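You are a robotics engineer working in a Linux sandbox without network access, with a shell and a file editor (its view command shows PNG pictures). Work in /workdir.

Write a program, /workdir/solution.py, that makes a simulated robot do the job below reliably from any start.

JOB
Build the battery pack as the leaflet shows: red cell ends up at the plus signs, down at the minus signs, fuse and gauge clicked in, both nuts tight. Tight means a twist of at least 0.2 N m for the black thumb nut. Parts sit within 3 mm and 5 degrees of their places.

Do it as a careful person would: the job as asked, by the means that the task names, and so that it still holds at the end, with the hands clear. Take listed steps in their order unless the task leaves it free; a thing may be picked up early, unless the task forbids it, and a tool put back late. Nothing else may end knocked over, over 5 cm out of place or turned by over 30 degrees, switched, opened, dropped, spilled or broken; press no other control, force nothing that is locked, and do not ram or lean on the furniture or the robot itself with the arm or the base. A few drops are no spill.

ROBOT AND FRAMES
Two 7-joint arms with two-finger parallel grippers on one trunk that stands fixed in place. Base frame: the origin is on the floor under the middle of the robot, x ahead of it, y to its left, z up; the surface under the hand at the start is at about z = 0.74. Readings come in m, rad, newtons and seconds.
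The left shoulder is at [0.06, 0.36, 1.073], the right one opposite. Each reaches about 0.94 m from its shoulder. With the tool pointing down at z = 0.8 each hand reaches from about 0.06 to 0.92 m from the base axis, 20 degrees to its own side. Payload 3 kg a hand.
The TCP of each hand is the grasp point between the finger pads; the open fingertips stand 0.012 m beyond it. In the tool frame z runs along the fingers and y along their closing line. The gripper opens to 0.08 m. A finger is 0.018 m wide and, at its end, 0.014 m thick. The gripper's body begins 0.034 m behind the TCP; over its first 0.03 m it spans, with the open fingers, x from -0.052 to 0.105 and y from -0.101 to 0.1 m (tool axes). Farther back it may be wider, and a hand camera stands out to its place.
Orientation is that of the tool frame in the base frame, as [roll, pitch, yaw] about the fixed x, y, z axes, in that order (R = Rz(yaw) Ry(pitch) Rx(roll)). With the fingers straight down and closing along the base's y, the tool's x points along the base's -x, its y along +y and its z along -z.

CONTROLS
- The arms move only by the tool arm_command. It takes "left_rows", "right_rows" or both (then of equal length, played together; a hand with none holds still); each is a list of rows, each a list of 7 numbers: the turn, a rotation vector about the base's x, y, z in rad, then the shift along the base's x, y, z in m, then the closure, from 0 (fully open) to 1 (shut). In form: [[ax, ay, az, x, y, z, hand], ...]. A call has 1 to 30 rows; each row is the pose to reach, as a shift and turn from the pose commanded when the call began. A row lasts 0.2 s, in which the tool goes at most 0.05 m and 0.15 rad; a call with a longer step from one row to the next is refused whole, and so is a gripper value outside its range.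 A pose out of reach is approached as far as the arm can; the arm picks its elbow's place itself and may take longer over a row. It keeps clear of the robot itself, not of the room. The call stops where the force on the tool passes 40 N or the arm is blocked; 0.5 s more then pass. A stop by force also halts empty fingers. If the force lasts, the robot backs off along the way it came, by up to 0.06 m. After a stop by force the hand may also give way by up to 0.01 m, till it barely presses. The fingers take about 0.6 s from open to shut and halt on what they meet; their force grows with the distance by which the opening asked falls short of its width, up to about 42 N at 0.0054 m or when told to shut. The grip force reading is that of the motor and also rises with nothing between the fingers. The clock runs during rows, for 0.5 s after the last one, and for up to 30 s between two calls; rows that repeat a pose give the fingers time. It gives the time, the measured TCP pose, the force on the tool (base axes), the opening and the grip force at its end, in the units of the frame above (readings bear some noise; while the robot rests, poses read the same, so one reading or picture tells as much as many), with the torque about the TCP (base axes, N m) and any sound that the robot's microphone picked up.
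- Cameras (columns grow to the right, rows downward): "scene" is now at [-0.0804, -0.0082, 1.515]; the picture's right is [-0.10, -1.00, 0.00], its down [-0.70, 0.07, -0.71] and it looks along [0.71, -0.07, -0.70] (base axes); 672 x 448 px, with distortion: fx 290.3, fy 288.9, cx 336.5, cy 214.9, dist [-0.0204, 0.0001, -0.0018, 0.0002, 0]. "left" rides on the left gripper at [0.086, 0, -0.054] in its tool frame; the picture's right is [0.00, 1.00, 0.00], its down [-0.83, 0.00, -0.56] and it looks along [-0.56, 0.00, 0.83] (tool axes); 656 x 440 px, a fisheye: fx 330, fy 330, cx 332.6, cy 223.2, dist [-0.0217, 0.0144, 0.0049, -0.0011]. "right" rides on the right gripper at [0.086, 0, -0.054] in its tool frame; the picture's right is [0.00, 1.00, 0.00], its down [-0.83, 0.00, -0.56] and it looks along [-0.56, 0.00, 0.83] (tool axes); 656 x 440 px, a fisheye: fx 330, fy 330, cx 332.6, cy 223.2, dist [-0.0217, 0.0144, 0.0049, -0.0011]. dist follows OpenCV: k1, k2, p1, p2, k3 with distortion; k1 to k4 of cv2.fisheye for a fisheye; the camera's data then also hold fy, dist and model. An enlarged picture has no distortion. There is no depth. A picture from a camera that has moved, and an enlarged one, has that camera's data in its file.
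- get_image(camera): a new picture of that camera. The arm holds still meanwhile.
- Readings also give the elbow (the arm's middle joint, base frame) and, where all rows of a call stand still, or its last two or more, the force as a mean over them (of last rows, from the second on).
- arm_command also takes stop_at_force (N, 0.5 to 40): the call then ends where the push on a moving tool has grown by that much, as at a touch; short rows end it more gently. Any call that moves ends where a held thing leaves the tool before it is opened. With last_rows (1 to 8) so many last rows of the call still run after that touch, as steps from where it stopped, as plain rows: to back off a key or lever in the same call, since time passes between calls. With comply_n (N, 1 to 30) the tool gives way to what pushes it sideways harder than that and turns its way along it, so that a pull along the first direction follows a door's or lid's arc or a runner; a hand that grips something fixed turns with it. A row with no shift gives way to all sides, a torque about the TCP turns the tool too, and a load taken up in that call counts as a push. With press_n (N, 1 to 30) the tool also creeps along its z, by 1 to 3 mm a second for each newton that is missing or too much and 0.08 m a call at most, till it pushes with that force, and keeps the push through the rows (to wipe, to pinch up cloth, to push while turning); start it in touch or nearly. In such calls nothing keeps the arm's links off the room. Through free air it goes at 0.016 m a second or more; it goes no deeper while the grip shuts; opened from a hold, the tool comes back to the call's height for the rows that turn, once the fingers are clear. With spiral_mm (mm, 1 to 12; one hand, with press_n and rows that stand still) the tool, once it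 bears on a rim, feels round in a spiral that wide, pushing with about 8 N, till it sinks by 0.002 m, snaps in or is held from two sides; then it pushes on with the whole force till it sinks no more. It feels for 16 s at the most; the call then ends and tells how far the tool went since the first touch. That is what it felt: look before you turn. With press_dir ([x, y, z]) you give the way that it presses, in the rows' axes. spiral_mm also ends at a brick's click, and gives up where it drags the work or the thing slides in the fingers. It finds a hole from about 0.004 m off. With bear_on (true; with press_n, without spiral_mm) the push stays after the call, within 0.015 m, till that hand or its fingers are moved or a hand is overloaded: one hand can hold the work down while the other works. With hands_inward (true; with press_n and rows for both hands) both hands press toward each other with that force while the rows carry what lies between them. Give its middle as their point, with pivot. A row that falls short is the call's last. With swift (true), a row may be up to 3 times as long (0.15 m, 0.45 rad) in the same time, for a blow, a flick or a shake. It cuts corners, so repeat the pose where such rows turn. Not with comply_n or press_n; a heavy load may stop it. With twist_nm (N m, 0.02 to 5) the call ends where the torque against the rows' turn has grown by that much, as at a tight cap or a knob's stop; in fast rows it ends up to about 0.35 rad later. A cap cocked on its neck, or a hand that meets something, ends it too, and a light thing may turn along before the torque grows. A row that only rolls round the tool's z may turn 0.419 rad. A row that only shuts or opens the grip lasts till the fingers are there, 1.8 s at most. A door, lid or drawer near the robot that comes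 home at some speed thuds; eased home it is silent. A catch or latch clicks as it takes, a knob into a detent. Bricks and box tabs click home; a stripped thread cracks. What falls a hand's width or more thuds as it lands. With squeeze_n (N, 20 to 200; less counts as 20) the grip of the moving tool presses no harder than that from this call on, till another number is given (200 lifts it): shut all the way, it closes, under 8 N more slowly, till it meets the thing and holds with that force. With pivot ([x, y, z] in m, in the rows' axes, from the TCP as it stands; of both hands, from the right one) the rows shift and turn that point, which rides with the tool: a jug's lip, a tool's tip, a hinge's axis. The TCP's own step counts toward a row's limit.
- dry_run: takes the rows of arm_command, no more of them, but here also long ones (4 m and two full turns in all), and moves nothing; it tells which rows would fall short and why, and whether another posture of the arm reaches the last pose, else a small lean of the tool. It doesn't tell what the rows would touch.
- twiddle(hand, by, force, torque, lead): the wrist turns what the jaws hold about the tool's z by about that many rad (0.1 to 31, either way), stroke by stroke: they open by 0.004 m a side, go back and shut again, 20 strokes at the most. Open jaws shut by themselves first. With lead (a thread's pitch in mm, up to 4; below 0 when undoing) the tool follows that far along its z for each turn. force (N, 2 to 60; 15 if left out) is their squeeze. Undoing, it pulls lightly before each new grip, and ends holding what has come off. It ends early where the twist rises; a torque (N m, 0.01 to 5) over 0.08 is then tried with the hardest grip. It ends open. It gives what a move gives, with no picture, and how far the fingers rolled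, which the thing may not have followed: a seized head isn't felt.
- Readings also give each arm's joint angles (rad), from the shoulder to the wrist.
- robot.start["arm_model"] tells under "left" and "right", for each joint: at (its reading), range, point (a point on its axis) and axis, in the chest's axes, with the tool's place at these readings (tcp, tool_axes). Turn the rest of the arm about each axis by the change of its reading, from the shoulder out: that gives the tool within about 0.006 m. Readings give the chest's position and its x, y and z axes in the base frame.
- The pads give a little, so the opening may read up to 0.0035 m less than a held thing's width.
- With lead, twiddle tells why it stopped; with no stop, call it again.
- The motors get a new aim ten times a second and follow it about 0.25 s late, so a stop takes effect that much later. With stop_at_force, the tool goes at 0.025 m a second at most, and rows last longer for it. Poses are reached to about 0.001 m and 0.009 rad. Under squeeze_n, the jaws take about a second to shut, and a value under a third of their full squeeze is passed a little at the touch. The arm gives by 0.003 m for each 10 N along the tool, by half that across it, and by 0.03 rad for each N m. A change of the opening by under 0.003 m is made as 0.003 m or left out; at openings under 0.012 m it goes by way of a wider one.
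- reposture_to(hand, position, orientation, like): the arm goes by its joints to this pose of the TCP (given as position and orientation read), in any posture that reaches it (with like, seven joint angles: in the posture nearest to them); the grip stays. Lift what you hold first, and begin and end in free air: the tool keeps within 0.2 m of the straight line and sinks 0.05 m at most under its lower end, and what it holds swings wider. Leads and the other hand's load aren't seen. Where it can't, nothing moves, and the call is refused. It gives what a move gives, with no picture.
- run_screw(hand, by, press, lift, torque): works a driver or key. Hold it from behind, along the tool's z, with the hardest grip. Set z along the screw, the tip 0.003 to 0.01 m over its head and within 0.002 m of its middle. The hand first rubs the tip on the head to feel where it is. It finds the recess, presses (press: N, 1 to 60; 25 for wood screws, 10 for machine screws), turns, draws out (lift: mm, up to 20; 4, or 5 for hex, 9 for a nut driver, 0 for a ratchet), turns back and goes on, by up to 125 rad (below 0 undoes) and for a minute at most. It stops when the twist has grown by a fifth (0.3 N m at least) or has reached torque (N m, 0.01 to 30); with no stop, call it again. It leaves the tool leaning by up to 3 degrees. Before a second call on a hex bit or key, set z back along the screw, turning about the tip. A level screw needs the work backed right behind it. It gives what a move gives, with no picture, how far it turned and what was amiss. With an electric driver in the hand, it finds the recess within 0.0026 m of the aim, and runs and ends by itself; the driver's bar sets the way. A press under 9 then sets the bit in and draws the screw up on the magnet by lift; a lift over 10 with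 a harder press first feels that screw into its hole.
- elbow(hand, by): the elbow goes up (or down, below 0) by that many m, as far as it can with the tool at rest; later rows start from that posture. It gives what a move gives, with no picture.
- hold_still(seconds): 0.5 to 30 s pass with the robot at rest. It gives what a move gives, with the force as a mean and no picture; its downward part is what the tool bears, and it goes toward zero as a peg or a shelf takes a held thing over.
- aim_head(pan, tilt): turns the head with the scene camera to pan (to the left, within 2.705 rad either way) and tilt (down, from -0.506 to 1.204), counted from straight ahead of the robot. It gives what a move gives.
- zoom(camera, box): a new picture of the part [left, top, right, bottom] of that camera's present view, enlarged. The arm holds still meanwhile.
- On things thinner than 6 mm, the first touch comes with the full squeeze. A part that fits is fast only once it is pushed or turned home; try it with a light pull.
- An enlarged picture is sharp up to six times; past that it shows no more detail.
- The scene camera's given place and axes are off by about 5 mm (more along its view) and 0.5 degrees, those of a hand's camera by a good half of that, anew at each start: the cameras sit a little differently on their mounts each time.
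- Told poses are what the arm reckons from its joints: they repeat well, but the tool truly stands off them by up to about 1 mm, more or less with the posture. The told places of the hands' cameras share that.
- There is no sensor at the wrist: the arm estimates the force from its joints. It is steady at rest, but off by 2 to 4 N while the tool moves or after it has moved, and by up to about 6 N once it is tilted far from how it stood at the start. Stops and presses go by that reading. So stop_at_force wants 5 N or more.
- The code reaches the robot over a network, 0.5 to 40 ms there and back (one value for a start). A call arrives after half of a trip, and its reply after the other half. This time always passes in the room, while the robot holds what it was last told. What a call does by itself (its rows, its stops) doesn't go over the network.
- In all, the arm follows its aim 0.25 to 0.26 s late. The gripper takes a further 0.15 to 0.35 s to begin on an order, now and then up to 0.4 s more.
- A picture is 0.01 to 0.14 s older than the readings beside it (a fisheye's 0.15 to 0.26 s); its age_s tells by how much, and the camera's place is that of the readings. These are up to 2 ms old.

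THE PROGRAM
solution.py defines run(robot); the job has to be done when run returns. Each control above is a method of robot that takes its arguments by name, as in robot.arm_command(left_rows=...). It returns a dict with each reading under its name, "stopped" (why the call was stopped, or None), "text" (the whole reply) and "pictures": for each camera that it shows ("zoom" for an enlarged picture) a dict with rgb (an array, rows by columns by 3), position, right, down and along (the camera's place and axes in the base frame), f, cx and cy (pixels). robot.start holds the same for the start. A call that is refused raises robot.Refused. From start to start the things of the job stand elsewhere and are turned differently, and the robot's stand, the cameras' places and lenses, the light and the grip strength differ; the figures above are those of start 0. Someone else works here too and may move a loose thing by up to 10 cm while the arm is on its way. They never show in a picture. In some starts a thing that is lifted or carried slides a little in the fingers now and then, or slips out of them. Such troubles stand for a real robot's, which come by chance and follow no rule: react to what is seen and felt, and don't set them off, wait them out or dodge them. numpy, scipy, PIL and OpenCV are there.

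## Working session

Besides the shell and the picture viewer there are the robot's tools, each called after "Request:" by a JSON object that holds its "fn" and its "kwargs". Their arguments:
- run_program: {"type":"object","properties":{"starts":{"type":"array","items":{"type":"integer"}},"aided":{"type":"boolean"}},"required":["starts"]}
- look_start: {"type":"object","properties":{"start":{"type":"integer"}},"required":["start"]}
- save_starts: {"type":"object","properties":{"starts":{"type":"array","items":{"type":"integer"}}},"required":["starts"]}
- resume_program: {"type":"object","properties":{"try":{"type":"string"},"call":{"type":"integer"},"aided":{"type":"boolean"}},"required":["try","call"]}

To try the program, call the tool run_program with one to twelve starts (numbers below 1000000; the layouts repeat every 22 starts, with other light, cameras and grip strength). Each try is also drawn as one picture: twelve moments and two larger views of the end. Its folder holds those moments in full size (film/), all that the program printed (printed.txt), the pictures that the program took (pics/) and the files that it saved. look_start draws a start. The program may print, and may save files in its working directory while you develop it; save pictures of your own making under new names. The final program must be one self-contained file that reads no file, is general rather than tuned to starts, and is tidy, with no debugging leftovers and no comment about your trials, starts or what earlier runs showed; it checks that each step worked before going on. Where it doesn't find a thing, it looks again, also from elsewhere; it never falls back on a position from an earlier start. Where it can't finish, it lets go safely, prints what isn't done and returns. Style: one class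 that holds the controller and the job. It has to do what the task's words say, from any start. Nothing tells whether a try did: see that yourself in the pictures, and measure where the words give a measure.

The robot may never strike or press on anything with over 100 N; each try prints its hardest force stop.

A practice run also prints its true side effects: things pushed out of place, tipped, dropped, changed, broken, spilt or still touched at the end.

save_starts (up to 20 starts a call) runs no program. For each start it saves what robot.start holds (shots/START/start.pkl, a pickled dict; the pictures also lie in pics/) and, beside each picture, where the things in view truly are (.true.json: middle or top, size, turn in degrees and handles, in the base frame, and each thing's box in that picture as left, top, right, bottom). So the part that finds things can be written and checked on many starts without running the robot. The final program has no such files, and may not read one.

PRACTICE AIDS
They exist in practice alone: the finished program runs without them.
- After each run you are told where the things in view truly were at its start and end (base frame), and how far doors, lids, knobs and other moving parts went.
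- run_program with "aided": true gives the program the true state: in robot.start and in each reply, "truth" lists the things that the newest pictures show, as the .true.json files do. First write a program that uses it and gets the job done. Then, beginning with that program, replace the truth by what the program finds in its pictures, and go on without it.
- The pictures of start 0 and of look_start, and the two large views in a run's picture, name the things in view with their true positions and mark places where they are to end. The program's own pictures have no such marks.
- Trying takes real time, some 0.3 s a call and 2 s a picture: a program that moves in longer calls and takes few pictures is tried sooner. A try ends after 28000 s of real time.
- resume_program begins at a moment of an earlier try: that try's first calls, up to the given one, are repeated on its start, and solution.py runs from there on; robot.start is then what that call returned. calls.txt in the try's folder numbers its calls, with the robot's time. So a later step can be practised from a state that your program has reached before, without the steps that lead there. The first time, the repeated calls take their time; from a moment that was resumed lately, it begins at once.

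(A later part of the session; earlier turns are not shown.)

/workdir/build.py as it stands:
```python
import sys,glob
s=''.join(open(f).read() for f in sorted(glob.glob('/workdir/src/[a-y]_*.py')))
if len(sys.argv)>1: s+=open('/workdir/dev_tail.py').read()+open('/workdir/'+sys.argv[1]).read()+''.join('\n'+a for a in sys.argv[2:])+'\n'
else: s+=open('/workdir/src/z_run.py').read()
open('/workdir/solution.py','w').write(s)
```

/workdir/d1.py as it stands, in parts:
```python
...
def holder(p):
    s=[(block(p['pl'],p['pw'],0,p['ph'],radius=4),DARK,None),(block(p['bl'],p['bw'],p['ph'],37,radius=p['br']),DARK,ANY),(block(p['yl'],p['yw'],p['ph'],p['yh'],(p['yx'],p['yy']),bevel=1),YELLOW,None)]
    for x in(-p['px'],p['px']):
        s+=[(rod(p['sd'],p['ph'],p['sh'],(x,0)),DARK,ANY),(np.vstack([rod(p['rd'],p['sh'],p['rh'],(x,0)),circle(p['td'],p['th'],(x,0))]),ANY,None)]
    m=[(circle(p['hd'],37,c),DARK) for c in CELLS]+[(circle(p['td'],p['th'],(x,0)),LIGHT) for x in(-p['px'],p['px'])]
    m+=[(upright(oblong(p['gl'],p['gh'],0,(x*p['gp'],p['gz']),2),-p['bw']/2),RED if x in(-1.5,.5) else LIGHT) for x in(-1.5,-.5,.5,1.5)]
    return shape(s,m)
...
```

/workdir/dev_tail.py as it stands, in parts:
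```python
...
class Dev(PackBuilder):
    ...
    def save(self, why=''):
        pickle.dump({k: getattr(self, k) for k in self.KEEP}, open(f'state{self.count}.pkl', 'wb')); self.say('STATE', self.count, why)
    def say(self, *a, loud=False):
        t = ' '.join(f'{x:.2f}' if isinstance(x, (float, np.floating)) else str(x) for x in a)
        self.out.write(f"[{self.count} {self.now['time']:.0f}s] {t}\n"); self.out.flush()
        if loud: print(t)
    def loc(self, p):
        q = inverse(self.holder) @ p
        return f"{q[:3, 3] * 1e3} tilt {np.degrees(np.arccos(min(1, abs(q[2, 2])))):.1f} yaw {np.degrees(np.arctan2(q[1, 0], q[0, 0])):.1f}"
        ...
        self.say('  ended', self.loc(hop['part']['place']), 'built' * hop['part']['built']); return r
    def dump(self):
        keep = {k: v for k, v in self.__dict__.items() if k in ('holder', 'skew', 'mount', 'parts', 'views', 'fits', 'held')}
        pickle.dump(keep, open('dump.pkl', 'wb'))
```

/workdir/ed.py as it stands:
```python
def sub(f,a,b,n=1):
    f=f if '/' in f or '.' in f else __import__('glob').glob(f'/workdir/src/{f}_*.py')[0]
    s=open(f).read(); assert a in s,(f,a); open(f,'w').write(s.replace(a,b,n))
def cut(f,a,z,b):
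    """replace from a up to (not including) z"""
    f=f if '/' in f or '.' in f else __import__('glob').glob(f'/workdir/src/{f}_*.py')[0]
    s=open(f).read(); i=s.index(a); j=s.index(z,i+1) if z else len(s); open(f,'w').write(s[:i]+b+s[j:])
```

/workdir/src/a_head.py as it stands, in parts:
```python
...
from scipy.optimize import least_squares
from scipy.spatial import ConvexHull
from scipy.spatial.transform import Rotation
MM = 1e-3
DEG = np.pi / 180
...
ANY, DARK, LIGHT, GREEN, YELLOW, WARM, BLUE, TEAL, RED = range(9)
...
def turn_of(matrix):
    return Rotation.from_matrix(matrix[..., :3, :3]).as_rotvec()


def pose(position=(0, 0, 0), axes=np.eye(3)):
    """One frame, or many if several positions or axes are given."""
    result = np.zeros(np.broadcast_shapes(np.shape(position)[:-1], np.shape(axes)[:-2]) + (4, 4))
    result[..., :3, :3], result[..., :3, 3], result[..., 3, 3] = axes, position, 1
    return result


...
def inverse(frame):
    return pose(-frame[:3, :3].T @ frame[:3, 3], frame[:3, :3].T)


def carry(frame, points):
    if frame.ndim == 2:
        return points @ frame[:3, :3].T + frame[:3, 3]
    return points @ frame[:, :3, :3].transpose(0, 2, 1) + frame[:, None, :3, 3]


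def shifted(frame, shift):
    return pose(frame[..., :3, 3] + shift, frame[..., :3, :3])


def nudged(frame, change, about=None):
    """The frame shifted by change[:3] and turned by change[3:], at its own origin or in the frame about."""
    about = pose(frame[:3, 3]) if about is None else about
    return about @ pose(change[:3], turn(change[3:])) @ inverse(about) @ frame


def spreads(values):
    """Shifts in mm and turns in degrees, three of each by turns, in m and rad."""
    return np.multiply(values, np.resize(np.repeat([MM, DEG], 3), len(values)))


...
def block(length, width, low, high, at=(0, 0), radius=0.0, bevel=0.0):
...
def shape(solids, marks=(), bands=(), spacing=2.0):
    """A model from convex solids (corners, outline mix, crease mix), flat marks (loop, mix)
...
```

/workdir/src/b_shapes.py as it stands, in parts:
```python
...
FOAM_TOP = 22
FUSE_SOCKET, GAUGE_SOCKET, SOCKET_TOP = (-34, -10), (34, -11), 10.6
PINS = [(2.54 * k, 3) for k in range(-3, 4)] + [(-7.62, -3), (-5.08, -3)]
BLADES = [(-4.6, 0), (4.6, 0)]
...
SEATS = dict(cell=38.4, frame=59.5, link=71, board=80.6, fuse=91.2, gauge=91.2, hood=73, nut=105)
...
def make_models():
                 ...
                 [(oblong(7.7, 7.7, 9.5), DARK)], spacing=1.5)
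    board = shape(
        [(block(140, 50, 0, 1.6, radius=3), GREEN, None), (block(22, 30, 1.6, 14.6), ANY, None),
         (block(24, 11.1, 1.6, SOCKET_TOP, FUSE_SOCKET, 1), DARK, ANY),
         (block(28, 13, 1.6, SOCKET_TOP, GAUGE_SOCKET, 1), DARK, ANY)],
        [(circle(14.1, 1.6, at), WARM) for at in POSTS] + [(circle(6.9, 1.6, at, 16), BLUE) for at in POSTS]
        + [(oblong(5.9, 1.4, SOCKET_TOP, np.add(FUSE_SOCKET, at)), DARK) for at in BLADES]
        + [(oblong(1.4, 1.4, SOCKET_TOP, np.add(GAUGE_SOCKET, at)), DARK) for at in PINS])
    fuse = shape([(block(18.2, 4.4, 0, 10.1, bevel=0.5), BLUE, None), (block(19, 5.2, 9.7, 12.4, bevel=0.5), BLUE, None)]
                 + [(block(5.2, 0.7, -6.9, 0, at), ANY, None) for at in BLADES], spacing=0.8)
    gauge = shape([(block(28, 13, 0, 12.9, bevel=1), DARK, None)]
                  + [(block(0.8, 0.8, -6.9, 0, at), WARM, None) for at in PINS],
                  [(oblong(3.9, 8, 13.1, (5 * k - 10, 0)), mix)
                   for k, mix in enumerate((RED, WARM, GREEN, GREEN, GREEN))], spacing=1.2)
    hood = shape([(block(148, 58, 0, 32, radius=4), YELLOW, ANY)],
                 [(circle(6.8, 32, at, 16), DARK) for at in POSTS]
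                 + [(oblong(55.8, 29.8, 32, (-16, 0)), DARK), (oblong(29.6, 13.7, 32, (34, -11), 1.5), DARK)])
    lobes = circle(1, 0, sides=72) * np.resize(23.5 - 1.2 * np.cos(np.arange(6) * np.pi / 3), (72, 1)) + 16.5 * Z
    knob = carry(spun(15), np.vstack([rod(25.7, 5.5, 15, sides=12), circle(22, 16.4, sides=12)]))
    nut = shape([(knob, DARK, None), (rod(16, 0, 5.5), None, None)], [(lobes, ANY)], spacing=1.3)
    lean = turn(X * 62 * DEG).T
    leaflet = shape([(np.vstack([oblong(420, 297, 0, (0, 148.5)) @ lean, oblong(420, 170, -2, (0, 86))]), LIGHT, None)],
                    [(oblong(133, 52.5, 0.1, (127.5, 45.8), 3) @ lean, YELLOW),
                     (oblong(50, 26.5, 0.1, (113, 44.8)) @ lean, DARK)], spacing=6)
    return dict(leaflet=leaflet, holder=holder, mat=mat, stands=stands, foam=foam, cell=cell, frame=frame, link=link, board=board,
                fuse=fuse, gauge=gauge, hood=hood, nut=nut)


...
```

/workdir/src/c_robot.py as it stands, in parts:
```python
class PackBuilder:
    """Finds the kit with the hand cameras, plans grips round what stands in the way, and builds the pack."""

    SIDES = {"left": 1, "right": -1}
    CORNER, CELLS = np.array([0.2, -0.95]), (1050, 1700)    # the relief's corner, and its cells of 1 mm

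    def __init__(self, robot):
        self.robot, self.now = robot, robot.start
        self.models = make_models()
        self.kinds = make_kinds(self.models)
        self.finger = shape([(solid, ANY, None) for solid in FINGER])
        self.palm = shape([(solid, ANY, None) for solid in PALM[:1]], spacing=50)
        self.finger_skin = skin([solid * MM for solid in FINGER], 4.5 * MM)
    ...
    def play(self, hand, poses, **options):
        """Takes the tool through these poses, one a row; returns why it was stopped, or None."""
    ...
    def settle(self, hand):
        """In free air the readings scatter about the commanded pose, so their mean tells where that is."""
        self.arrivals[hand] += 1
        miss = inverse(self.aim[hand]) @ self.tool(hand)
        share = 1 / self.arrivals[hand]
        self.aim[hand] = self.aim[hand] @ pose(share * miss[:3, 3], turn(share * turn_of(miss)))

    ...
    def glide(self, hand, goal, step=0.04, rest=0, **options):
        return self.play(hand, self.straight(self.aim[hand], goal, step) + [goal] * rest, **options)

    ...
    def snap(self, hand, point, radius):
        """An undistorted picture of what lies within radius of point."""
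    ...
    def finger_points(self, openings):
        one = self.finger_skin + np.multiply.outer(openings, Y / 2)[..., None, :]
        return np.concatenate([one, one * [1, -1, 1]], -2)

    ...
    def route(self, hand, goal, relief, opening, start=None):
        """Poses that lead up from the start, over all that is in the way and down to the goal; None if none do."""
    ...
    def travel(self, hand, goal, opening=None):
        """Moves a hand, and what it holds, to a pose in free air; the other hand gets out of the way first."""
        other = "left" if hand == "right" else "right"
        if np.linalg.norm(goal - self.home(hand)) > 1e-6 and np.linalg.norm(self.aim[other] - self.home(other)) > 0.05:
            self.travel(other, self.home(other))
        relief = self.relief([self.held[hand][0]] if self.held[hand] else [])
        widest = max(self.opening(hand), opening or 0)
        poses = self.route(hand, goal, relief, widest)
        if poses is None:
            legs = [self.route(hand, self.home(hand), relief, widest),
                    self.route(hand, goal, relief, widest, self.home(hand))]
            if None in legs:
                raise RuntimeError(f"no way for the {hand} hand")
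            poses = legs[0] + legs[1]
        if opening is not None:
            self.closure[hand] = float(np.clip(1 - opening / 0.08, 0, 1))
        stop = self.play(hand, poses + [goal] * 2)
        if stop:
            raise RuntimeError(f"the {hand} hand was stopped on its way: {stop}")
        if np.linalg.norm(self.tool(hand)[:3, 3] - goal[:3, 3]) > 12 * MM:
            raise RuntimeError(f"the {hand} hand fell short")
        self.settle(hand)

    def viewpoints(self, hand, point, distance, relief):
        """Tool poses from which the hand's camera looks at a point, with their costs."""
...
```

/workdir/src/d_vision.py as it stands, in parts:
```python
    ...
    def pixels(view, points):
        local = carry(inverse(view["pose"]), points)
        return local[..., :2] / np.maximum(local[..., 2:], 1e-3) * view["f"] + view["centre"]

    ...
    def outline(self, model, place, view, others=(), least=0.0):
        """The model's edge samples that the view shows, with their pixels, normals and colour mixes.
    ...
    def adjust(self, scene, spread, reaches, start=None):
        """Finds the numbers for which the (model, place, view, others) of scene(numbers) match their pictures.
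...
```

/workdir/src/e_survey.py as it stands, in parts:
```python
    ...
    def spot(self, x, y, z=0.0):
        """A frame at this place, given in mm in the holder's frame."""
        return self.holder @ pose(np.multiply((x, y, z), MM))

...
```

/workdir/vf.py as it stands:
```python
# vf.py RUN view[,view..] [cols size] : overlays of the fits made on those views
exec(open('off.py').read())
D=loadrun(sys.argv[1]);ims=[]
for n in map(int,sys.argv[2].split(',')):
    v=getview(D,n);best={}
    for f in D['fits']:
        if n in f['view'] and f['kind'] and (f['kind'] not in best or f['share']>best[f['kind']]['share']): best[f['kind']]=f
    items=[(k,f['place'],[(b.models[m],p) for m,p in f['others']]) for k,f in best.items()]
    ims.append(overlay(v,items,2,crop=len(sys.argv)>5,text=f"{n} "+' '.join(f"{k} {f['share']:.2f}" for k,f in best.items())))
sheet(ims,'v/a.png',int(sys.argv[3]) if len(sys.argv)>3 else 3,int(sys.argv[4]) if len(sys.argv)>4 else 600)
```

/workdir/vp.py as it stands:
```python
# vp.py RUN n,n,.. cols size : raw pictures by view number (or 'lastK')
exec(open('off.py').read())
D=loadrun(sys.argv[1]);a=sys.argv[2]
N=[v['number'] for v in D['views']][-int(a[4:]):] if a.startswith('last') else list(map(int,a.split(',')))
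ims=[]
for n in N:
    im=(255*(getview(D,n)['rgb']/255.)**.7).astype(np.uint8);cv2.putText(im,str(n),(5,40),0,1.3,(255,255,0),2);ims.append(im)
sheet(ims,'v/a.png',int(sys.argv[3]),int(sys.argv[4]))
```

```bash
cd /workdir && python - <<'EOF'
from ed import *
sub('a',"from scipy.spatial import ConvexHull","from scipy.spatial import ConvexHull, cKDTree")
cut('b','    fuse = shape(','    gauge = shape(','''    fuse = shape([(block(18.2, 4.6, 0, 10.2, bevel=0.5), BLUE, None), (block(19.2, 5.2, 9.6, 12.4, bevel=0.5), BLUE, None)]
                 + [(block(5.25, 0.7, -6.9, 0.3, at), ANY, None) for at in BLADES], spacing=0.8)
''')
open('src/h_plug.py','w').write('''
    # ------------------------------------------------------------ plugging in

    def distance(self, hand, tools):
        """How near a hand comes to the other one at each of these poses."""
        other = self.OTHER[hand]
        points = np.vstack([self.finger_points(0.08), self.finger_points(0.0), self.palm_skin])[::3]
        tree = cKDTree(carry(self.tool(other), points))
        return tree.query(carry(tools, points), distance_upper_bound=0.2)[0].min(1)

    def insight(self, model, place, view, others):
        """How firmly a view fixes a model's shifts (by mm) and turns (by degrees), as an information matrix."""
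        line = self.outline(model, place, view, others)
        slopes = np.stack([((self.pixels(view, carry(nudged(place, change), line["point"])) - line["pixel"])
                            * line["normal"]).sum(1) for change in np.diag(spreads(np.ones(6)))], 1)
        return slopes.T @ (slopes * line["weight"][:, None])

    def watch(self, hand, view, seat):
        """Brings the free hand to where its camera adds most to the view of the hand that holds a plug."""
        other, (part, grip) = self.OTHER[hand], self.held[hand]
        model, place, relief = self.models[part["kind"]], view["tool"] @ inverse(grip), self.relief([part])
        board = (self.models["board"], self.spot(0, 0, SEATS["board"]))
        known = self.insight(model, place, view, [board]) + np.diag([1, 1, 1, 0.1, 0.1, 0.1])
        tips = np.array([[1, 0, 0, 0, -0.12, 0], [0, 1, 0, 0.12, 0, 0], [0, 0, 0, 0, 0, 0.12]])
        options = []
        for distance in (0.2, 0.27, 0.35):
            tools, costs = self.viewpoints(other, seat[:3, 3], distance, relief)
            tools, costs = tools[np.isfinite(costs)], costs[np.isfinite(costs)]
            for tool, cost, gap in zip(tools, costs, self.distance(other, tools)):
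                if gap > 0.05:
                    eye = dict(view, pose=self.eye(other, tool), f=2000, centre=np.array([328, -0]))
                    eye["centre"] = 328 - self.pixels(eye, seat[:3, 3]) + eye["centre"]
                    doubt = np.linalg.inv(known + self.insight(model, place, eye, [board]))
                    slots = self.outline(self.models[part["kind"] + " socket"], seat, eye, [board, (model, place)])
                    options.append((0.15 * cost + 0.5 * np.log(np.trace(tips @ doubt @ tips.T)) - slots["seen"], tool))
        for _, tool in sorted(options, key=lambda option: option[0])[:20]:
            poses = self.route(other, tool, relief, 0.08)
            if poses and self.distance(other, np.array(poses)).min() > 0.04:
                self.closure[other] = 0.0
                self.play(other, poses + [tool] * 2)
                return True
        return False

    def line_up(self, hand, seat, hands):
        """Measures the held plug against its socket with these hands' cameras; returns the socket's true place."""
        part, grip = self.held[hand]
        model, tool = self.models[part["kind"]], self.tool(hand)
        views = [self.snap(eye, seat[:3, 3] + 6 * MM * Z, 0.028) for eye in hands]
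        board, plug = self.spot(0, 0, SEATS["board"]), tool @ inverse(grip)
        board = seat @ inverse(self.spot(*SOCKETS[part["kind"]], SEATS[part["kind"]])) @ board

        def scene(values):
            sights = []
            for view in views:
                error = nudged(pose(), values[12:] * (view["hand"] != hand), pose(seat[:3, 3]))
                below = (self.models["board"], error @ nudged(board, values[:6], pose(seat[:3, 3])))
                above = (model, error @ nudged(plug, values[6:12]))
                fingers = [(screen, error @ where) for screen, where in views[0]["screens"]]
                sights += [(*below, view, [above, self.scenery[0]] + fingers), (*above, view, [below] + fingers)]
            return sights

        spread = spreads((1, 1, 1, 1, 0.3, 0.5, 1, 1, 1, 3, 3, 3, 1.5, 1.5, 1.5, 0.2, 0.2, 0.2))
        values, share = self.adjust(scene, spread, np.array([3, 2, 1.4, 1, 0.6, 0.4, 0.4]) * MM)
        self.lined = scene(values), values, share
        if share < 0.4:
            return seat
        self.held[hand] = (part, inverse(nudged(plug, values[6:12])) @ tool)
        return nudged(seat, values[:6])
''')
sub('c','''    CORNER, CELLS''','''    OTHER = {"left": "right", "right": "left"}
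    CORNER, CELLS''')
sub('c','other = "left" if hand == "right" else "right"','other = self.OTHER[hand]')
sub('b','FUSE_SOCKET, GAUGE_SOCKET, SOCKET_TOP = (-34, -10), (34, -11), 10.6','FUSE_SOCKET, GAUGE_SOCKET, SOCKET_TOP = (-34, -10), (34, -11), 10.6\nSOCKETS = dict(fuse=FUSE_SOCKET, gauge=GAUGE_SOCKET)')
sub('b','''    return dict(leaflet=leaflet, holder''','''    sockets = {kind + " socket": shape([(block(*size, -9, 0), DARK, ANY)], spacing=1.5)
               for kind, size in (("fuse", (24, 11)), ("gauge", (28, 13)))}
    return dict(sockets, leaflet=leaflet, holder''')
sub('dev_tail.py','''    def dump(self):''','''    def line_up(self, hand, seat, hands):
        r = super().line_up(hand, seat, hands); sights, values, share = self.lined
        name = lambda m: next((n for n, x in self.models.items() if x is m), None)
        for m, p, v, o in sights:
            self.fits.append(dict(view=[v['number']], kind=name(m), start=p, place=p, share=share, others=[(name(m), p) for m, p in o if name(m)]))
        q = inverse(r) @ self.tool(hand) @ inverse(self.held[hand][1]) @ pose(-6.9 * MM * Z)
        self.say('  line_up', share, 'tip', np.round(q[:3, 3] * 1e4).astype(int), turn_of(q) / DEG, 'values', values / spreads(np.ones(18))); return r
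    def dump(self):''')
EOF
cat > t7.py <<'EOF'
def run(robot):
    b=Dev(robot,'/workdir/runs/011_start8/state235.pkl')
    try:
        hand='left';seat=shifted(b.aim[hand],-9*MM*Z)@inverse(b.held[hand][1])
        b.glide(hand,shifted(b.aim[hand],2*MM*Z),rest=2)
        view=b.snap(hand,seat[:3,3],0.028)
        t=time.time();ok=b.watch(hand,view,seat);b.say('watch',ok,time.time()-t,b.loc(b.eye('right',b.tool('right'))))
        b.save('watch')
        def tip(): 
            q=inverse(seat)@b.tool(hand)@inverse(b.held[hand][1])@pose(-6.9*MM*Z);return np.round(q[:3,3]*1e4).astype(int),turn_of(q)/DEG
        for k in range(3):
            for _ in range(2):
                seat=b.line_up(hand,seat,[hand,'right'])
                tool=seat@b.held[hand][1]
                b.glide(hand,shifted(tool,9.5*MM*Z),rest=2);b.settle(hand);b.say('at',*tip())
            for z in (1,0,-1,-2,-3):
                b.play(hand,[shifted(tool,(6.9+z)*MM*Z)]*2)
                b.say('z',z,*tip(),'F',np.array(b.now[hand+'_ft_force']))
            b.snap(hand,seat[:3,3],0.028);b.snap('right',seat[:3,3],0.028)
            if tip()[0][2]<-22: break
            b.glide(hand,shifted(tool,10*MM*Z),1*MM,rest=2)
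        b.save('in')
    except Exception: traceback.print_exc()
    b.dump()
EOF
python build.py t7.py
```

```text
(no output)
```

Request:
{"fn": "resume_program", "kwargs": {"try": "011_start8", "call": 235}}

```text
start 8: the program ran to its end; ended at 486 s after 45 calls; force stops 0; side effects: pack fuse is still touched; picture: runs/015_start8/film.png
truly, at the start (base frame, m): pack cell middle [0.488, 0.271, 0.78], turned 107.0 degrees; pack cell middle [0.55, 0.231, 0.78], turned -90.0 degrees; pack cell middle [0.55, 0.177, 0.78], turned -90.0 degrees; pack cell middle [0.566, 0.097, 0.78], turned 4.0 degrees; pack cell middle [0.612, 0.285, 0.78], turned -90.0 degrees; pack cell middle [0.612, 0.231, 0.78], turned -90.0 degrees; pack cell middle [0.637, 0.164, 0.78], turned 173.0 degrees; pack cell middle [0.612, 0.123, 0.78], turned -90.0 degrees; cell frame middle [0.708, 0.204, 0.758], turned -90.0 degrees; link plate middle [0.585, 0.033, 0.753], turned -42.0 degrees; link plate middle [0.756, 0.071, 0.753], turned -91.0 degrees; protection board middle [0.532, -0.405, 0.758], turned 68.0 degrees; pack hood middle [0.728, -0.285, 0.764], turned -90.0 degrees; pack fuse middle [0.65, -0.25, 0.751], turned 49.0 degrees; gauge module middle [0.702, -0.393, 0.754], turned 70.0 degrees; black thumb nut middle [0.627, -0.329, 0.756], turned 28.0 degrees
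truly, at the end (base frame, m): pack cell middle [0.663, -0.014, 0.786], turned 92.0 degrees; pack cell middle [0.664, -0.038, 0.786], turned -105.0 degrees; pack cell middle [0.663, -0.086, 0.786], turned -60.0 degrees; pack cell middle [0.663, -0.062, 0.786], turned 159.0 degrees; cell frame middle [0.675, -0.05, 0.818], turned 90.0 degrees; link plate middle [0.675, -0.026, 0.824], turned 90.0 degrees; link plate middle [0.675, -0.074, 0.824], turned -90.0 degrees; protection board middle [0.676, -0.049, 0.836], turned -90.0 degrees; pack hood middle [0.728, -0.285, 0.764], turned -90.0 degrees; pack fuse middle [0.665, -0.015, 0.852], turned 90.0 degrees; gauge module middle [0.702, -0.393, 0.754], turned 70.0 degrees; black thumb nut middle [0.627, -0.329, 0.756], turned 28.0 degrees; black thumb nut middle [0.727, -0.444, 0.749], turned -111.0 degrees; cell cradle middle [0.675, -0.05, 0.806], turned -90.0 degrees; pack kit board middle [0.65, -0.05, 0.755], turned -90.0 degrees; battery pack leaflet middle [0.958, -0.09, 0.873], turned -89.0 degrees
```

```bash
cd /workdir && cat runs/015_start8/log.txt runs/015_start8/printed.txt | sed 's/  */ /g' | cut -c1-200
```

```text
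[238 458s] watch True 6.58 [127.2 83. 286.8] tilt 50.2 yaw -60.4
[238 458s] STATE 238 watch
[240 458s] line_up 0.41 tip [ 1 -1 44] [-1.3 0.1 2.7] values [ 0.4 -0.5 0. 0. -0.1 -0.5 0.1 -0.2 0.3 -0.2 -1.5 2.2 -1.4 0.9 0.9 0. -0. -0.1]
[241 459s] at [-4 -3 28] [-0.1 -0.2 0.3]
[243 459s] line_up 0.44 tip [-6 -2 26] [-0.3 0. 0.2] values [-0.2 0.5 0.1 0. 0. -0.2 -0.3 0.3 -0.2 -0.2 -0.2 -0.2 -1. 0.2 1.4 -0.1 0. 0. ]
[244 460s] at [-5 -1 25] [-0.3 0. 0.2]
[245 461s] z 1 [-5 -2 12] [-0.3 0. 0.2] F [-0.3 -2.5 1.6]
[246 462s] z 0 [-6 -1 3] [-0.3 0. 0.2] F [-0.6 -3.1 2.8]
[247 463s] z -1 [-7 0 -2] [ 0.2 -0. 0.2] F [ 0. -2.6 4. ]
[248 464s] z -2 [-7 5 -4] [ 0.2 -0. 0.1] F [-0.4 -2.3 4. ]
[249 465s] z -3 [ -5 4 -14] [0.1 0.1 0.2] F [-1.5 -2.6 6.2]
[254 467s] line_up 0.45 tip [-5 5 25] [ 0.2 -0.3 -0.3] values [ 0.1 -0.1 0.1 -0.1 -0. 0.3 -0.1 -0.4 -0. 0.2 -0.2 -0.1 -0.8 0.6 1.1 -0.2 -0. 0.1]
[255 468s] at [-2 4 24] [ 0.2 -0.3 0.2]
[257 468s] line_up 0.44 tip [-2 4 24] [ 0.1 -0.2 0.2] values [ 0.2 0.2 -0.1 -0.1 0.1 0.1 0.2 0.1 -0. -0.2 0.1 0.1 -0.9 0.3 1.4 -0.2 -0.1 0. ]
[258 470s] at [-2 4 24] [ 0.1 -0.2 0.2]
[259 471s] z 1 [-4 2 14] [ 0.1 -0.2 0.2] F [ 0. -1.2 1.8]
[260 472s] z 0 [-5 4 9] [ 0.1 -0.2 0.2] F [ 0.6 -1.2 3.4]
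[261 472s] z -1 [-3 8 1] [ 0.1 -0.2 0.2] F [ 0.2 -1.3 4.9]
[262 473s] z -2 [-7 3 -8] [ 0.1 -0.2 0.2] F [-0.1 -1.7 4.5]
[263 474s] z -3 [ -8 7 -12] [ 0.1 -0.2 0.2] F [-0.1 -1.1 5.4]
[268 477s] line_up 0.43 tip [ 1 2 34] [ 0. -0.2 0.2] values [-0.2 0.1 0.1 0.1 0. -0.1 -0.2 0. -0.1 0.1 -0.1 -0.1 -0.7 0.3 1.4 -0.1 -0. -0. ]
[269 478s] at [-1 4 24] [ 0. -0.2 0.2]
[271 478s] line_up 0.43 tip [ 1 2 24] [-0.1 -0.4 0.2] values [ 0.2 -0.3 0.1 -0.2 0.2 -0. 0.4 -0.1 0.1 0. 0. -0.1 -0.9 0.6 1.3 -0.1 0. 0. ]
[272 479s] at [ 1 2 25] [-0.1 -0.4 0.2]
[273 480s] z 1 [ 2 -2 11] [-0.1 -0.4 0.2] F [-0.4 -3. 0.7]
[274 481s] z 0 [1 0 5] [-0.2 -0.4 0.2] F [ 0. -2.2 1.3]
[275 482s] z -1 [ 0 1 -1] [-0.2 -0.4 0.2] F [ 0. -2.3 2.3]
[276 483s] z -2 [ 1 6 -10] [-0.2 -0.4 0.2] F [ 0.3 -2.1 3.2]
[277 484s] z -3 [ -3 1 -12] [-0.3 -0.4 0.2] F [-1.1 -1.8 5.3]
[280 486s] STATE 280 in
```

```bash
cd /workdir && python vf.py 015_start8 270,271 2 800; cp v/a.png v/b.png; python vp.py 015_start8 250,251,264,265,278,279 4 450
```

```text
(no output)
```

View /workdir/v/b.png

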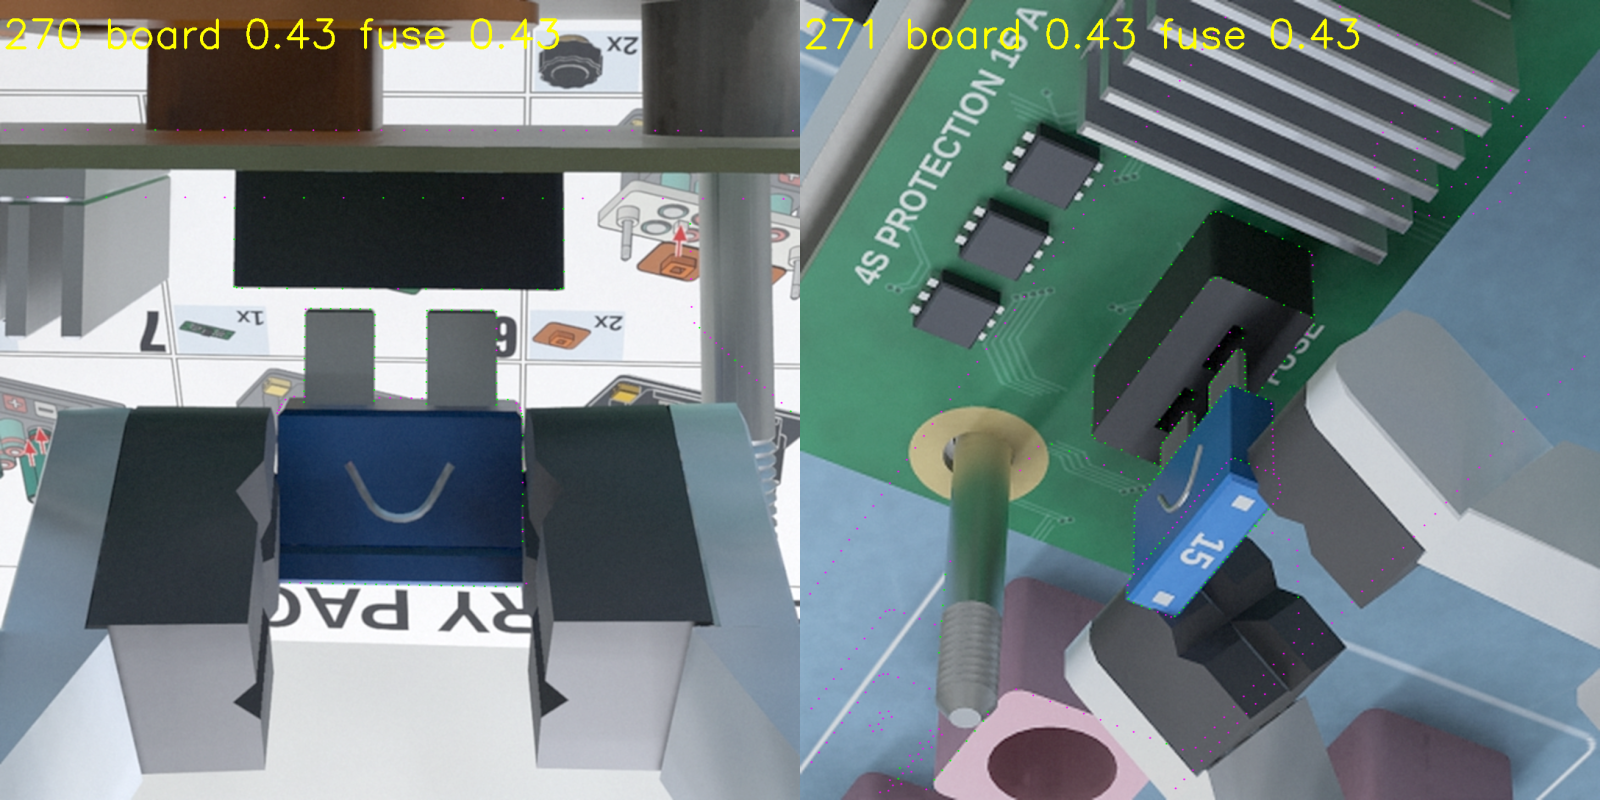

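View /workdir/v/a.png

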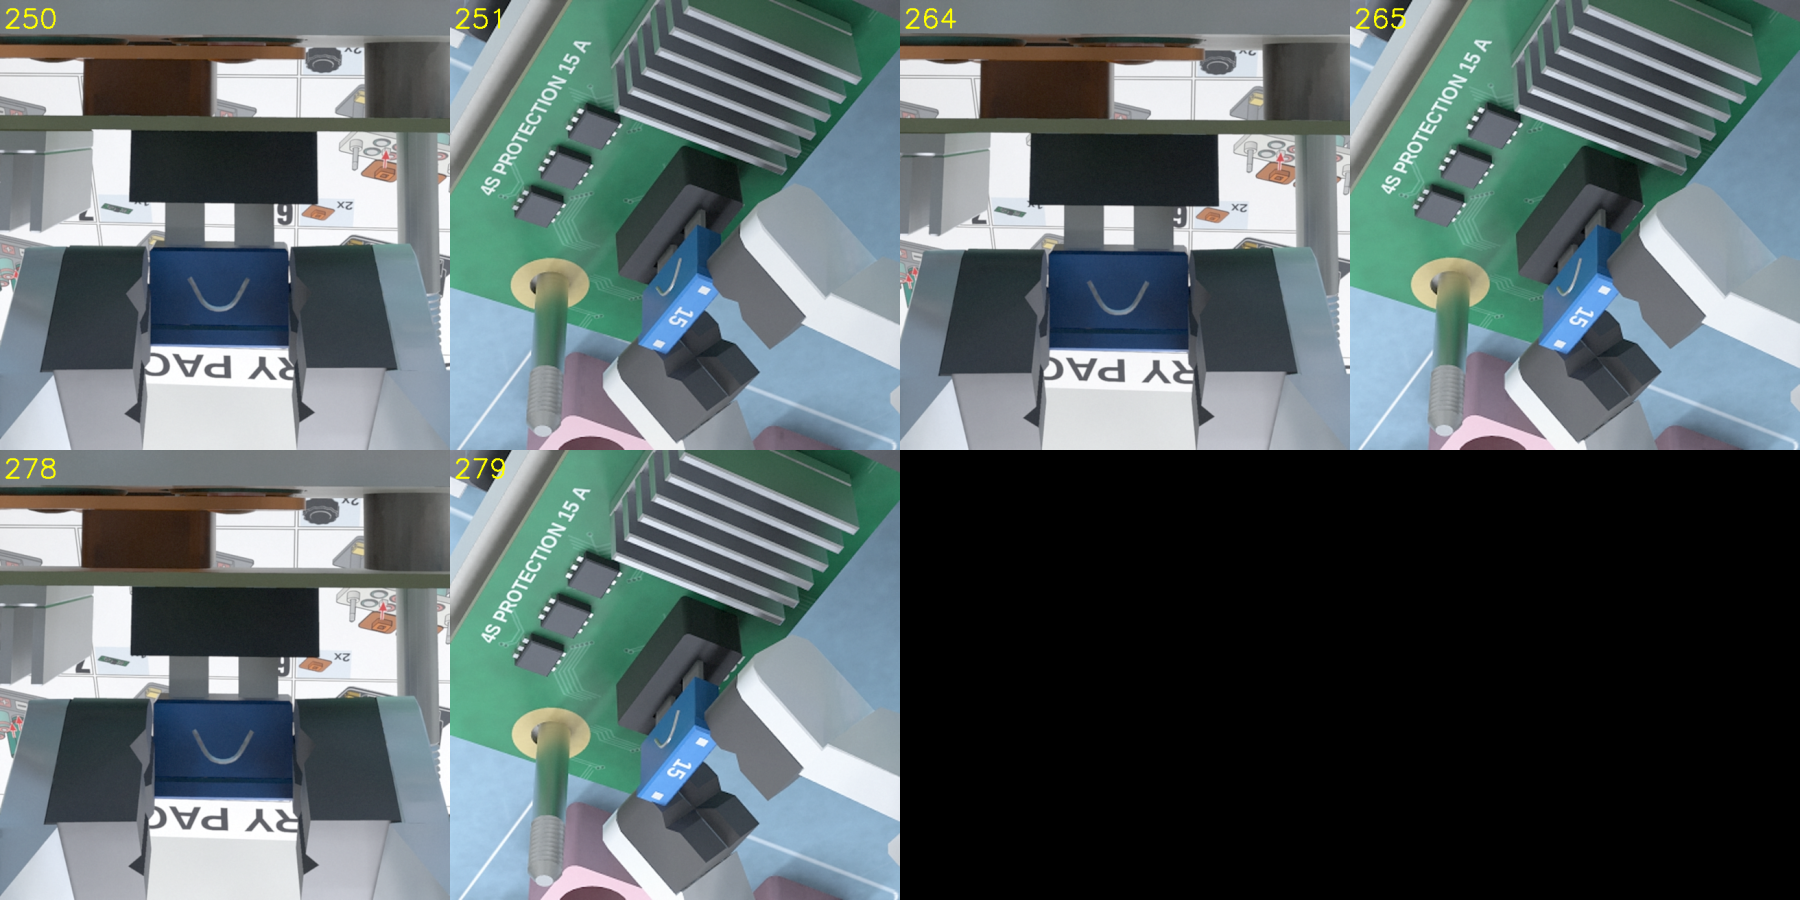

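```bash
cd /workdir && cat > t8.py <<'EOF'
def run(robot):
    b=Dev(robot,'/workdir/runs/015_start8/state280.pkl')
    try:
        hand='left';tool=shifted(b.aim[hand],-3.9*MM*Z);seat=tool@inverse(b.held[hand][1])
        def tip(): 
            q=inverse(seat)@b.tool(hand)@inverse(b.held[hand][1])@pose(-6.9*MM*Z);return np.round(q[:3,3]*1e4).astype(int),turn_of(q)/DEG
        for z in range(-4,-13,-1):
            b.play(hand,[shifted(tool,(6.9+z)*MM*Z)]*2)
            b.say('z',z,*tip(),'F',np.array(b.now[hand+'_ft_force']))
            if z%3==0: b.snap(hand,seat[:3,3],0.028);b.snap('right',seat[:3,3],0.028)
        b.save('in')
    except Exception: traceback.print_exc()
    b.dump()
EOF
python build.py t8.py
```

```text
(no output)
```

Request:
{"fn": "resume_program", "kwargs": {"try": "015_start8", "call": 280}}

```text
start 8: the program ran to its end; ended at 496 s after 15 calls; force stops 0; side effects: pack fuse is still touched; picture: runs/016_start8/film.png
truly, at the start (base frame, m): pack cell middle [0.488, 0.271, 0.78], turned 107.0 degrees; pack cell middle [0.55, 0.231, 0.78], turned -90.0 degrees; pack cell middle [0.55, 0.177, 0.78], turned -90.0 degrees; pack cell middle [0.566, 0.097, 0.78], turned 4.0 degrees; pack cell middle [0.612, 0.285, 0.78], turned -90.0 degrees; pack cell middle [0.612, 0.231, 0.78], turned -90.0 degrees; pack cell middle [0.637, 0.164, 0.78], turned 173.0 degrees; pack cell middle [0.612, 0.123, 0.78], turned -90.0 degrees; cell frame middle [0.708, 0.204, 0.758], turned -90.0 degrees; link plate middle [0.585, 0.033, 0.753], turned -42.0 degrees; link plate middle [0.756, 0.071, 0.753], turned -91.0 degrees; protection board middle [0.532, -0.405, 0.758], turned 68.0 degrees; pack hood middle [0.728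, -0.285, 0.764], turned -90.0 degrees; pack fuse middle [0.65, -0.25, 0.751], turned 49.0 degrees; gauge module middle [0.702, -0.393, 0.754], turned 70.0 degrees; black thumb nut middle [0.627, -0.329, 0.756], turned 28.0 degrees
truly, at the end (base frame, m): pack cell middle [0.664, -0.014, 0.786], turned 92.0 degrees; pack cell middle [0.687, -0.085, 0.786], turned -104.0 degrees; pack cell middle [0.664, -0.038, 0.786], turned -105.0 degrees; pack cell middle [0.687, -0.062, 0.786], turned -11.0 degrees; pack cell middle [0.663, -0.086, 0.786], turned -60.0 degrees; pack cell middle [0.687, -0.014, 0.786], turned -135.0 degrees; pack cell middle [0.663, -0.062, 0.786], turned 159.0 degrees; pack cell middle [0.687, -0.038, 0.786], turned -105.0 degrees; cell frame middle [0.676, -0.05, 0.818], turned 90.0 degrees; link plate middle [0.676, -0.026, 0.824], turned 90.0 degrees; link plate middle [0.675, -0.074, 0.824], turned -90.0 degrees; protection board middle [0.674, -0.049, 0.838], turned -90.0 degrees; pack hood middle [0.728, -0.285, 0.764], turned -90.0 degrees; pack fuse middle [0.664, -0.016, 0.847], turned 90.0 degrees; gauge module middle [0.702, -0.393, 0.754], turned 70.0 degrees; black thumb nut middle [0.627, -0.329, 0.756], turned 28.0 degrees
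```

```bash
cd /workdir && cat runs/016_start8/log.txt runs/016_start8/printed.txt | sed 's/  */ /g' | cut -c1-200; python vp.py 016_start8 last6 6 300
```

```text
[281 488s] z -4 [ -1 -1 -44] [-0.2 -0. 0.1] F [ 0.1 -1.8 2. ]
[282 489s] z -5 [ -2 -1 -52] [-0.2 -0. 0.2] F [-0.7 -2. 2.3]
[283 490s] z -6 [ -4 1 -56] [-0.2 0.1 0.1] F [-1.2 -2.2 3.2]
[286 491s] z -7 [ -2 6 -62] [-0.1 -0. 0.2] F [-1.7 -2.1 3.8]
[287 492s] z -8 [ -2 8 -71] [-0.1 0.1 0.1] F [-2.4 -1.7 5.9]
[288 493s] z -9 [ -4 1 -76] [-0.2 0.1 0.1] F [-2.2 -1.2 6.9]
[291 494s] z -10 [ -5 6 -78] [-0.2 0.1 0.1] F [-2.1 -0.8 7.3]
[292 495s] z -11 [ -7 7 -82] [-0.2 0.2 0.1] F [-2. -1.9 8.4]
[293 496s] z -12 [ -8 10 -88] [-0.2 0.1 0.2] F [-3.6 -0.9 8.8]
[295 496s] STATE 295 in
```

View /workdir/v/a.png

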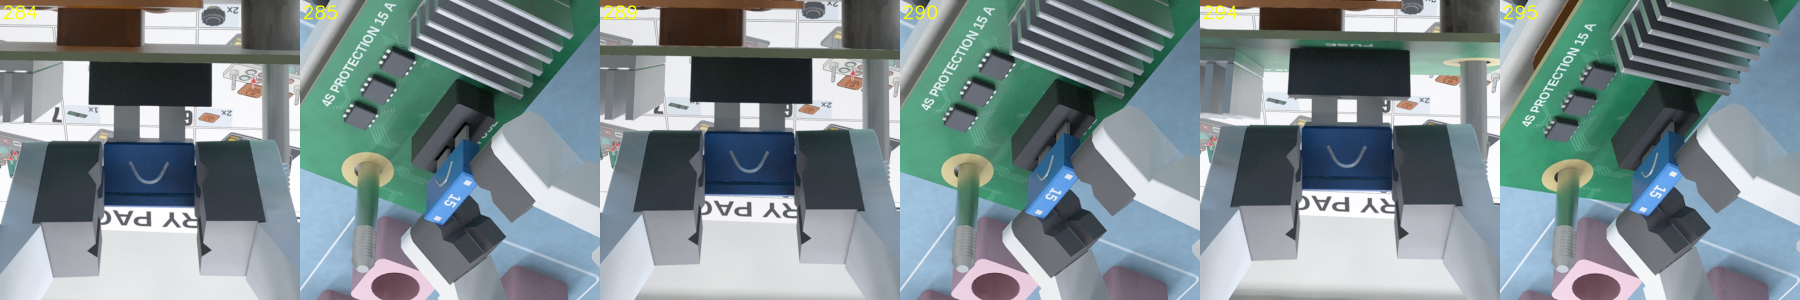

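```bash
cd /workdir && cat > t8.py <<'EOF'
def run(robot):
    b=Dev(robot,'/workdir/runs/015_start8/state280.pkl')
    try:
        hand='left';tool=shifted(b.aim[hand],-10*MM*Z);seat=tool@inverse(b.held[hand][1]);H=b.holder[:3,:3]
        def tip(): return H.T@(carry(b.tool(hand)@inverse(b.held[hand][1]),-6.9*MM*Z)-seat[:3,3])*1e3
        c=np.zeros(3)
        for z in range(1,-16,-1):
            c[2]=6.9+z
            b.play(hand,[shifted(tool,H@c*MM)]*2)
            t=tip();F=H.T@np.array(b.now[hand+'_ft_force'])
            b.say('z',z,c,t,'F',F)
            if z<=-1: c[1]+=0.6*(0.9-t[1])+0.2; c[0]-=0.3*t[0]
            if z in(-4,-7,-10,-15): b.snap(hand,seat[:3,3],0.028);b.snap('right',seat[:3,3],0.028)
        b.save('in')
    except Exception: traceback.print_exc()
    b.dump()
EOF
python build.py t8.py
```

```text
(no output)
```

Request:
{"fn": "resume_program", "kwargs": {"try": "015_start8", "call": 280}}

```text
start 8: the program ran to its end; ended at 503 s after 25 calls; force stops 3, the hardest at 42 N; side effects: pack board is still touched; pack fuse is still touched; picture: runs/017_start8/film.png
truly, at the start (base frame, m): pack cell middle [0.488, 0.271, 0.78], turned 107.0 degrees; pack cell middle [0.55, 0.231, 0.78], turned -90.0 degrees; pack cell middle [0.55, 0.177, 0.78], turned -90.0 degrees; pack cell middle [0.566, 0.097, 0.78], turned 4.0 degrees; pack cell middle [0.612, 0.285, 0.78], turned -90.0 degrees; pack cell middle [0.612, 0.231, 0.78], turned -90.0 degrees; pack cell middle [0.637, 0.164, 0.78], turned 173.0 degrees; pack cell middle [0.612, 0.123, 0.78], turned -90.0 degrees; cell frame middle [0.708, 0.204, 0.758], turned -90.0 degrees; link plate middle [0.585, 0.033, 0.753], turned -42.0 degrees; link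 plate middle [0.756, 0.071, 0.753], turned -91.0 degrees; protection board middle [0.532, -0.405, 0.758], turned 68.0 degrees; pack hood middle [0.728, -0.285, 0.764], turned -90.0 degrees; pack fuse middle [0.65, -0.25, 0.751], turned 49.0 degrees; gauge module middle [0.702, -0.393, 0.754], turned 70.0 degrees; black thumb nut middle [0.627, -0.329, 0.756], turned 28.0 degrees
truly, at the end (base frame, m): pack cell middle [0.665, -0.014, 0.787], turned 92.0 degrees; pack cell middle [0.688, -0.085, 0.787], turned -104.0 degrees; pack cell middle [0.665, -0.038, 0.787], turned -105.0 degrees; pack cell middle [0.688, -0.062, 0.787], turned -11.0 degrees; pack cell middle [0.664, -0.086, 0.787], turned -60.0 degrees; pack cell middle [0.665, -0.062, 0.787], turned 159.0 degrees; pack cell middle [0.688, -0.038, 0.787], turned -105.0 degrees; cell frame middle [0.677, -0.05, 0.819], turned 90.0 degrees; link plate middle [0.677, -0.026, 0.824], turned 90.0 degrees; link plate middle [0.677, -0.074, 0.824], turned -90.0 degrees; protection board middle [0.677, -0.05, 0.837], turned -90.0 degrees; pack hood middle [0.728, -0.285, 0.764], turned -90.0 degrees; pack fuse middle [0.667, -0.016, 0.843], turned 89.0 degrees; gauge module middle [0.702, -0.393, 0.754], turned 70.0 degrees; black thumb nut middle [0.627, -0.329, 0.756], turned 28.0 degrees; black thumb nut middle [0.727, -0.444, 0.749], turned -111.0 degrees
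```

```bash
cd /workdir && cat runs/017_start8/log.txt runs/017_start8/printed.txt | sed 's/  */ /g' | cut -c1-200; python vp.py 017_start8 last8 4 400
```

```text
[281 488s] z 1 [0. 0. 7.9] [0.1 0.1 0.8] F [ 2.2 -0. 2. ]
[282 489s] z 0 [0. 0. 6.9] [ 0.2 -0.1 0.2] F [ 2.2 -0.6 3.6]
[283 490s] z -1 [0. 0. 5.9] [ 0.3 -0.4 -0.3] F [ 2.1 -0.9 4. ]
[284 491s] z -2 [-0.1 1. 4.9] [ 0.5 0.3 -0.5] F [ 1.9 -1.4 4. ]
[285 492s] z -3 [-0.2 1.5 3.9] [ 0.7 0.8 -1.3] F [ 2.9 -3.4 7. ]
[286 493s] z -4 [-0.5 1.8 2.9] [ 0.7 0.8 -1.5] F [ 2.3 -3.8 9.4]
[289 494s] z -5 [-0.7 2. 1.9] [ 0.8 0.8 -1.6] F [ 2.2 -4. 9.7]
[290 495s] z -6 [-0.9 2.3 0.9] [ 0.8 0.9 -1.9] F [ 1.8 -4.3 11.1]
[291 496s] z -7 [-1.1 2.5 -0.1] [ 0.3 1.9 -3.8] F [ 1.6 -7.5 18.3]
[294 497s] z -8 [-1.2 2.1 -1.1] [ 0.3 1.8 -4. ] F [ 2. -4.6 19.5]
[295 498s] z -9 [-1.3 1.7 -2.1] [ 0.4 1.5 -4.4] F [ 2.3 -6.3 28.4]
[296 499s] reply: the force on the tool passed its limit at 40 N (the readings are from after the stop) {}
[296 499s] z -10 [-1.4 1.6 -3.1] [ 0.5 1.1 -4.4] F [ 1.7 -3.7 7. ]
[299 500s] z -11 [-1.6 1.7 -4.1] [ 0.5 0.8 -5.1] F [ 4. -5.5 18.3]
[300 500s] z -12 [-1.7 1.9 -5.1] [ 0.6 0.5 -5.5] F [ 3.1 -10. 31.8]
[301 501s] reply: the force on the tool passed its limit at 42 N (the readings are from after the stop) {'heard': 'snap'}
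[301 501s] z -13 [-1.9 2.4 -6.1] [-0.2 -0.5 -7.9] F [ 0.4 -3.8 7.5]
[302 502s] z -14 [-1.9 3.4 -7.1] [-0.4 0.4 -8. ] F [ 1.8 -12.9 19.8]
[303 503s] reply: the force on the tool passed its limit at 40 N (the readings are from after the stop) {}
[303 503s] z -15 [-1.7 3.9 -8.1] [ 0.7 2.1 -6.8] F [ 2.5 -6.4 6.6]
[305 503s] STATE 305 in
```

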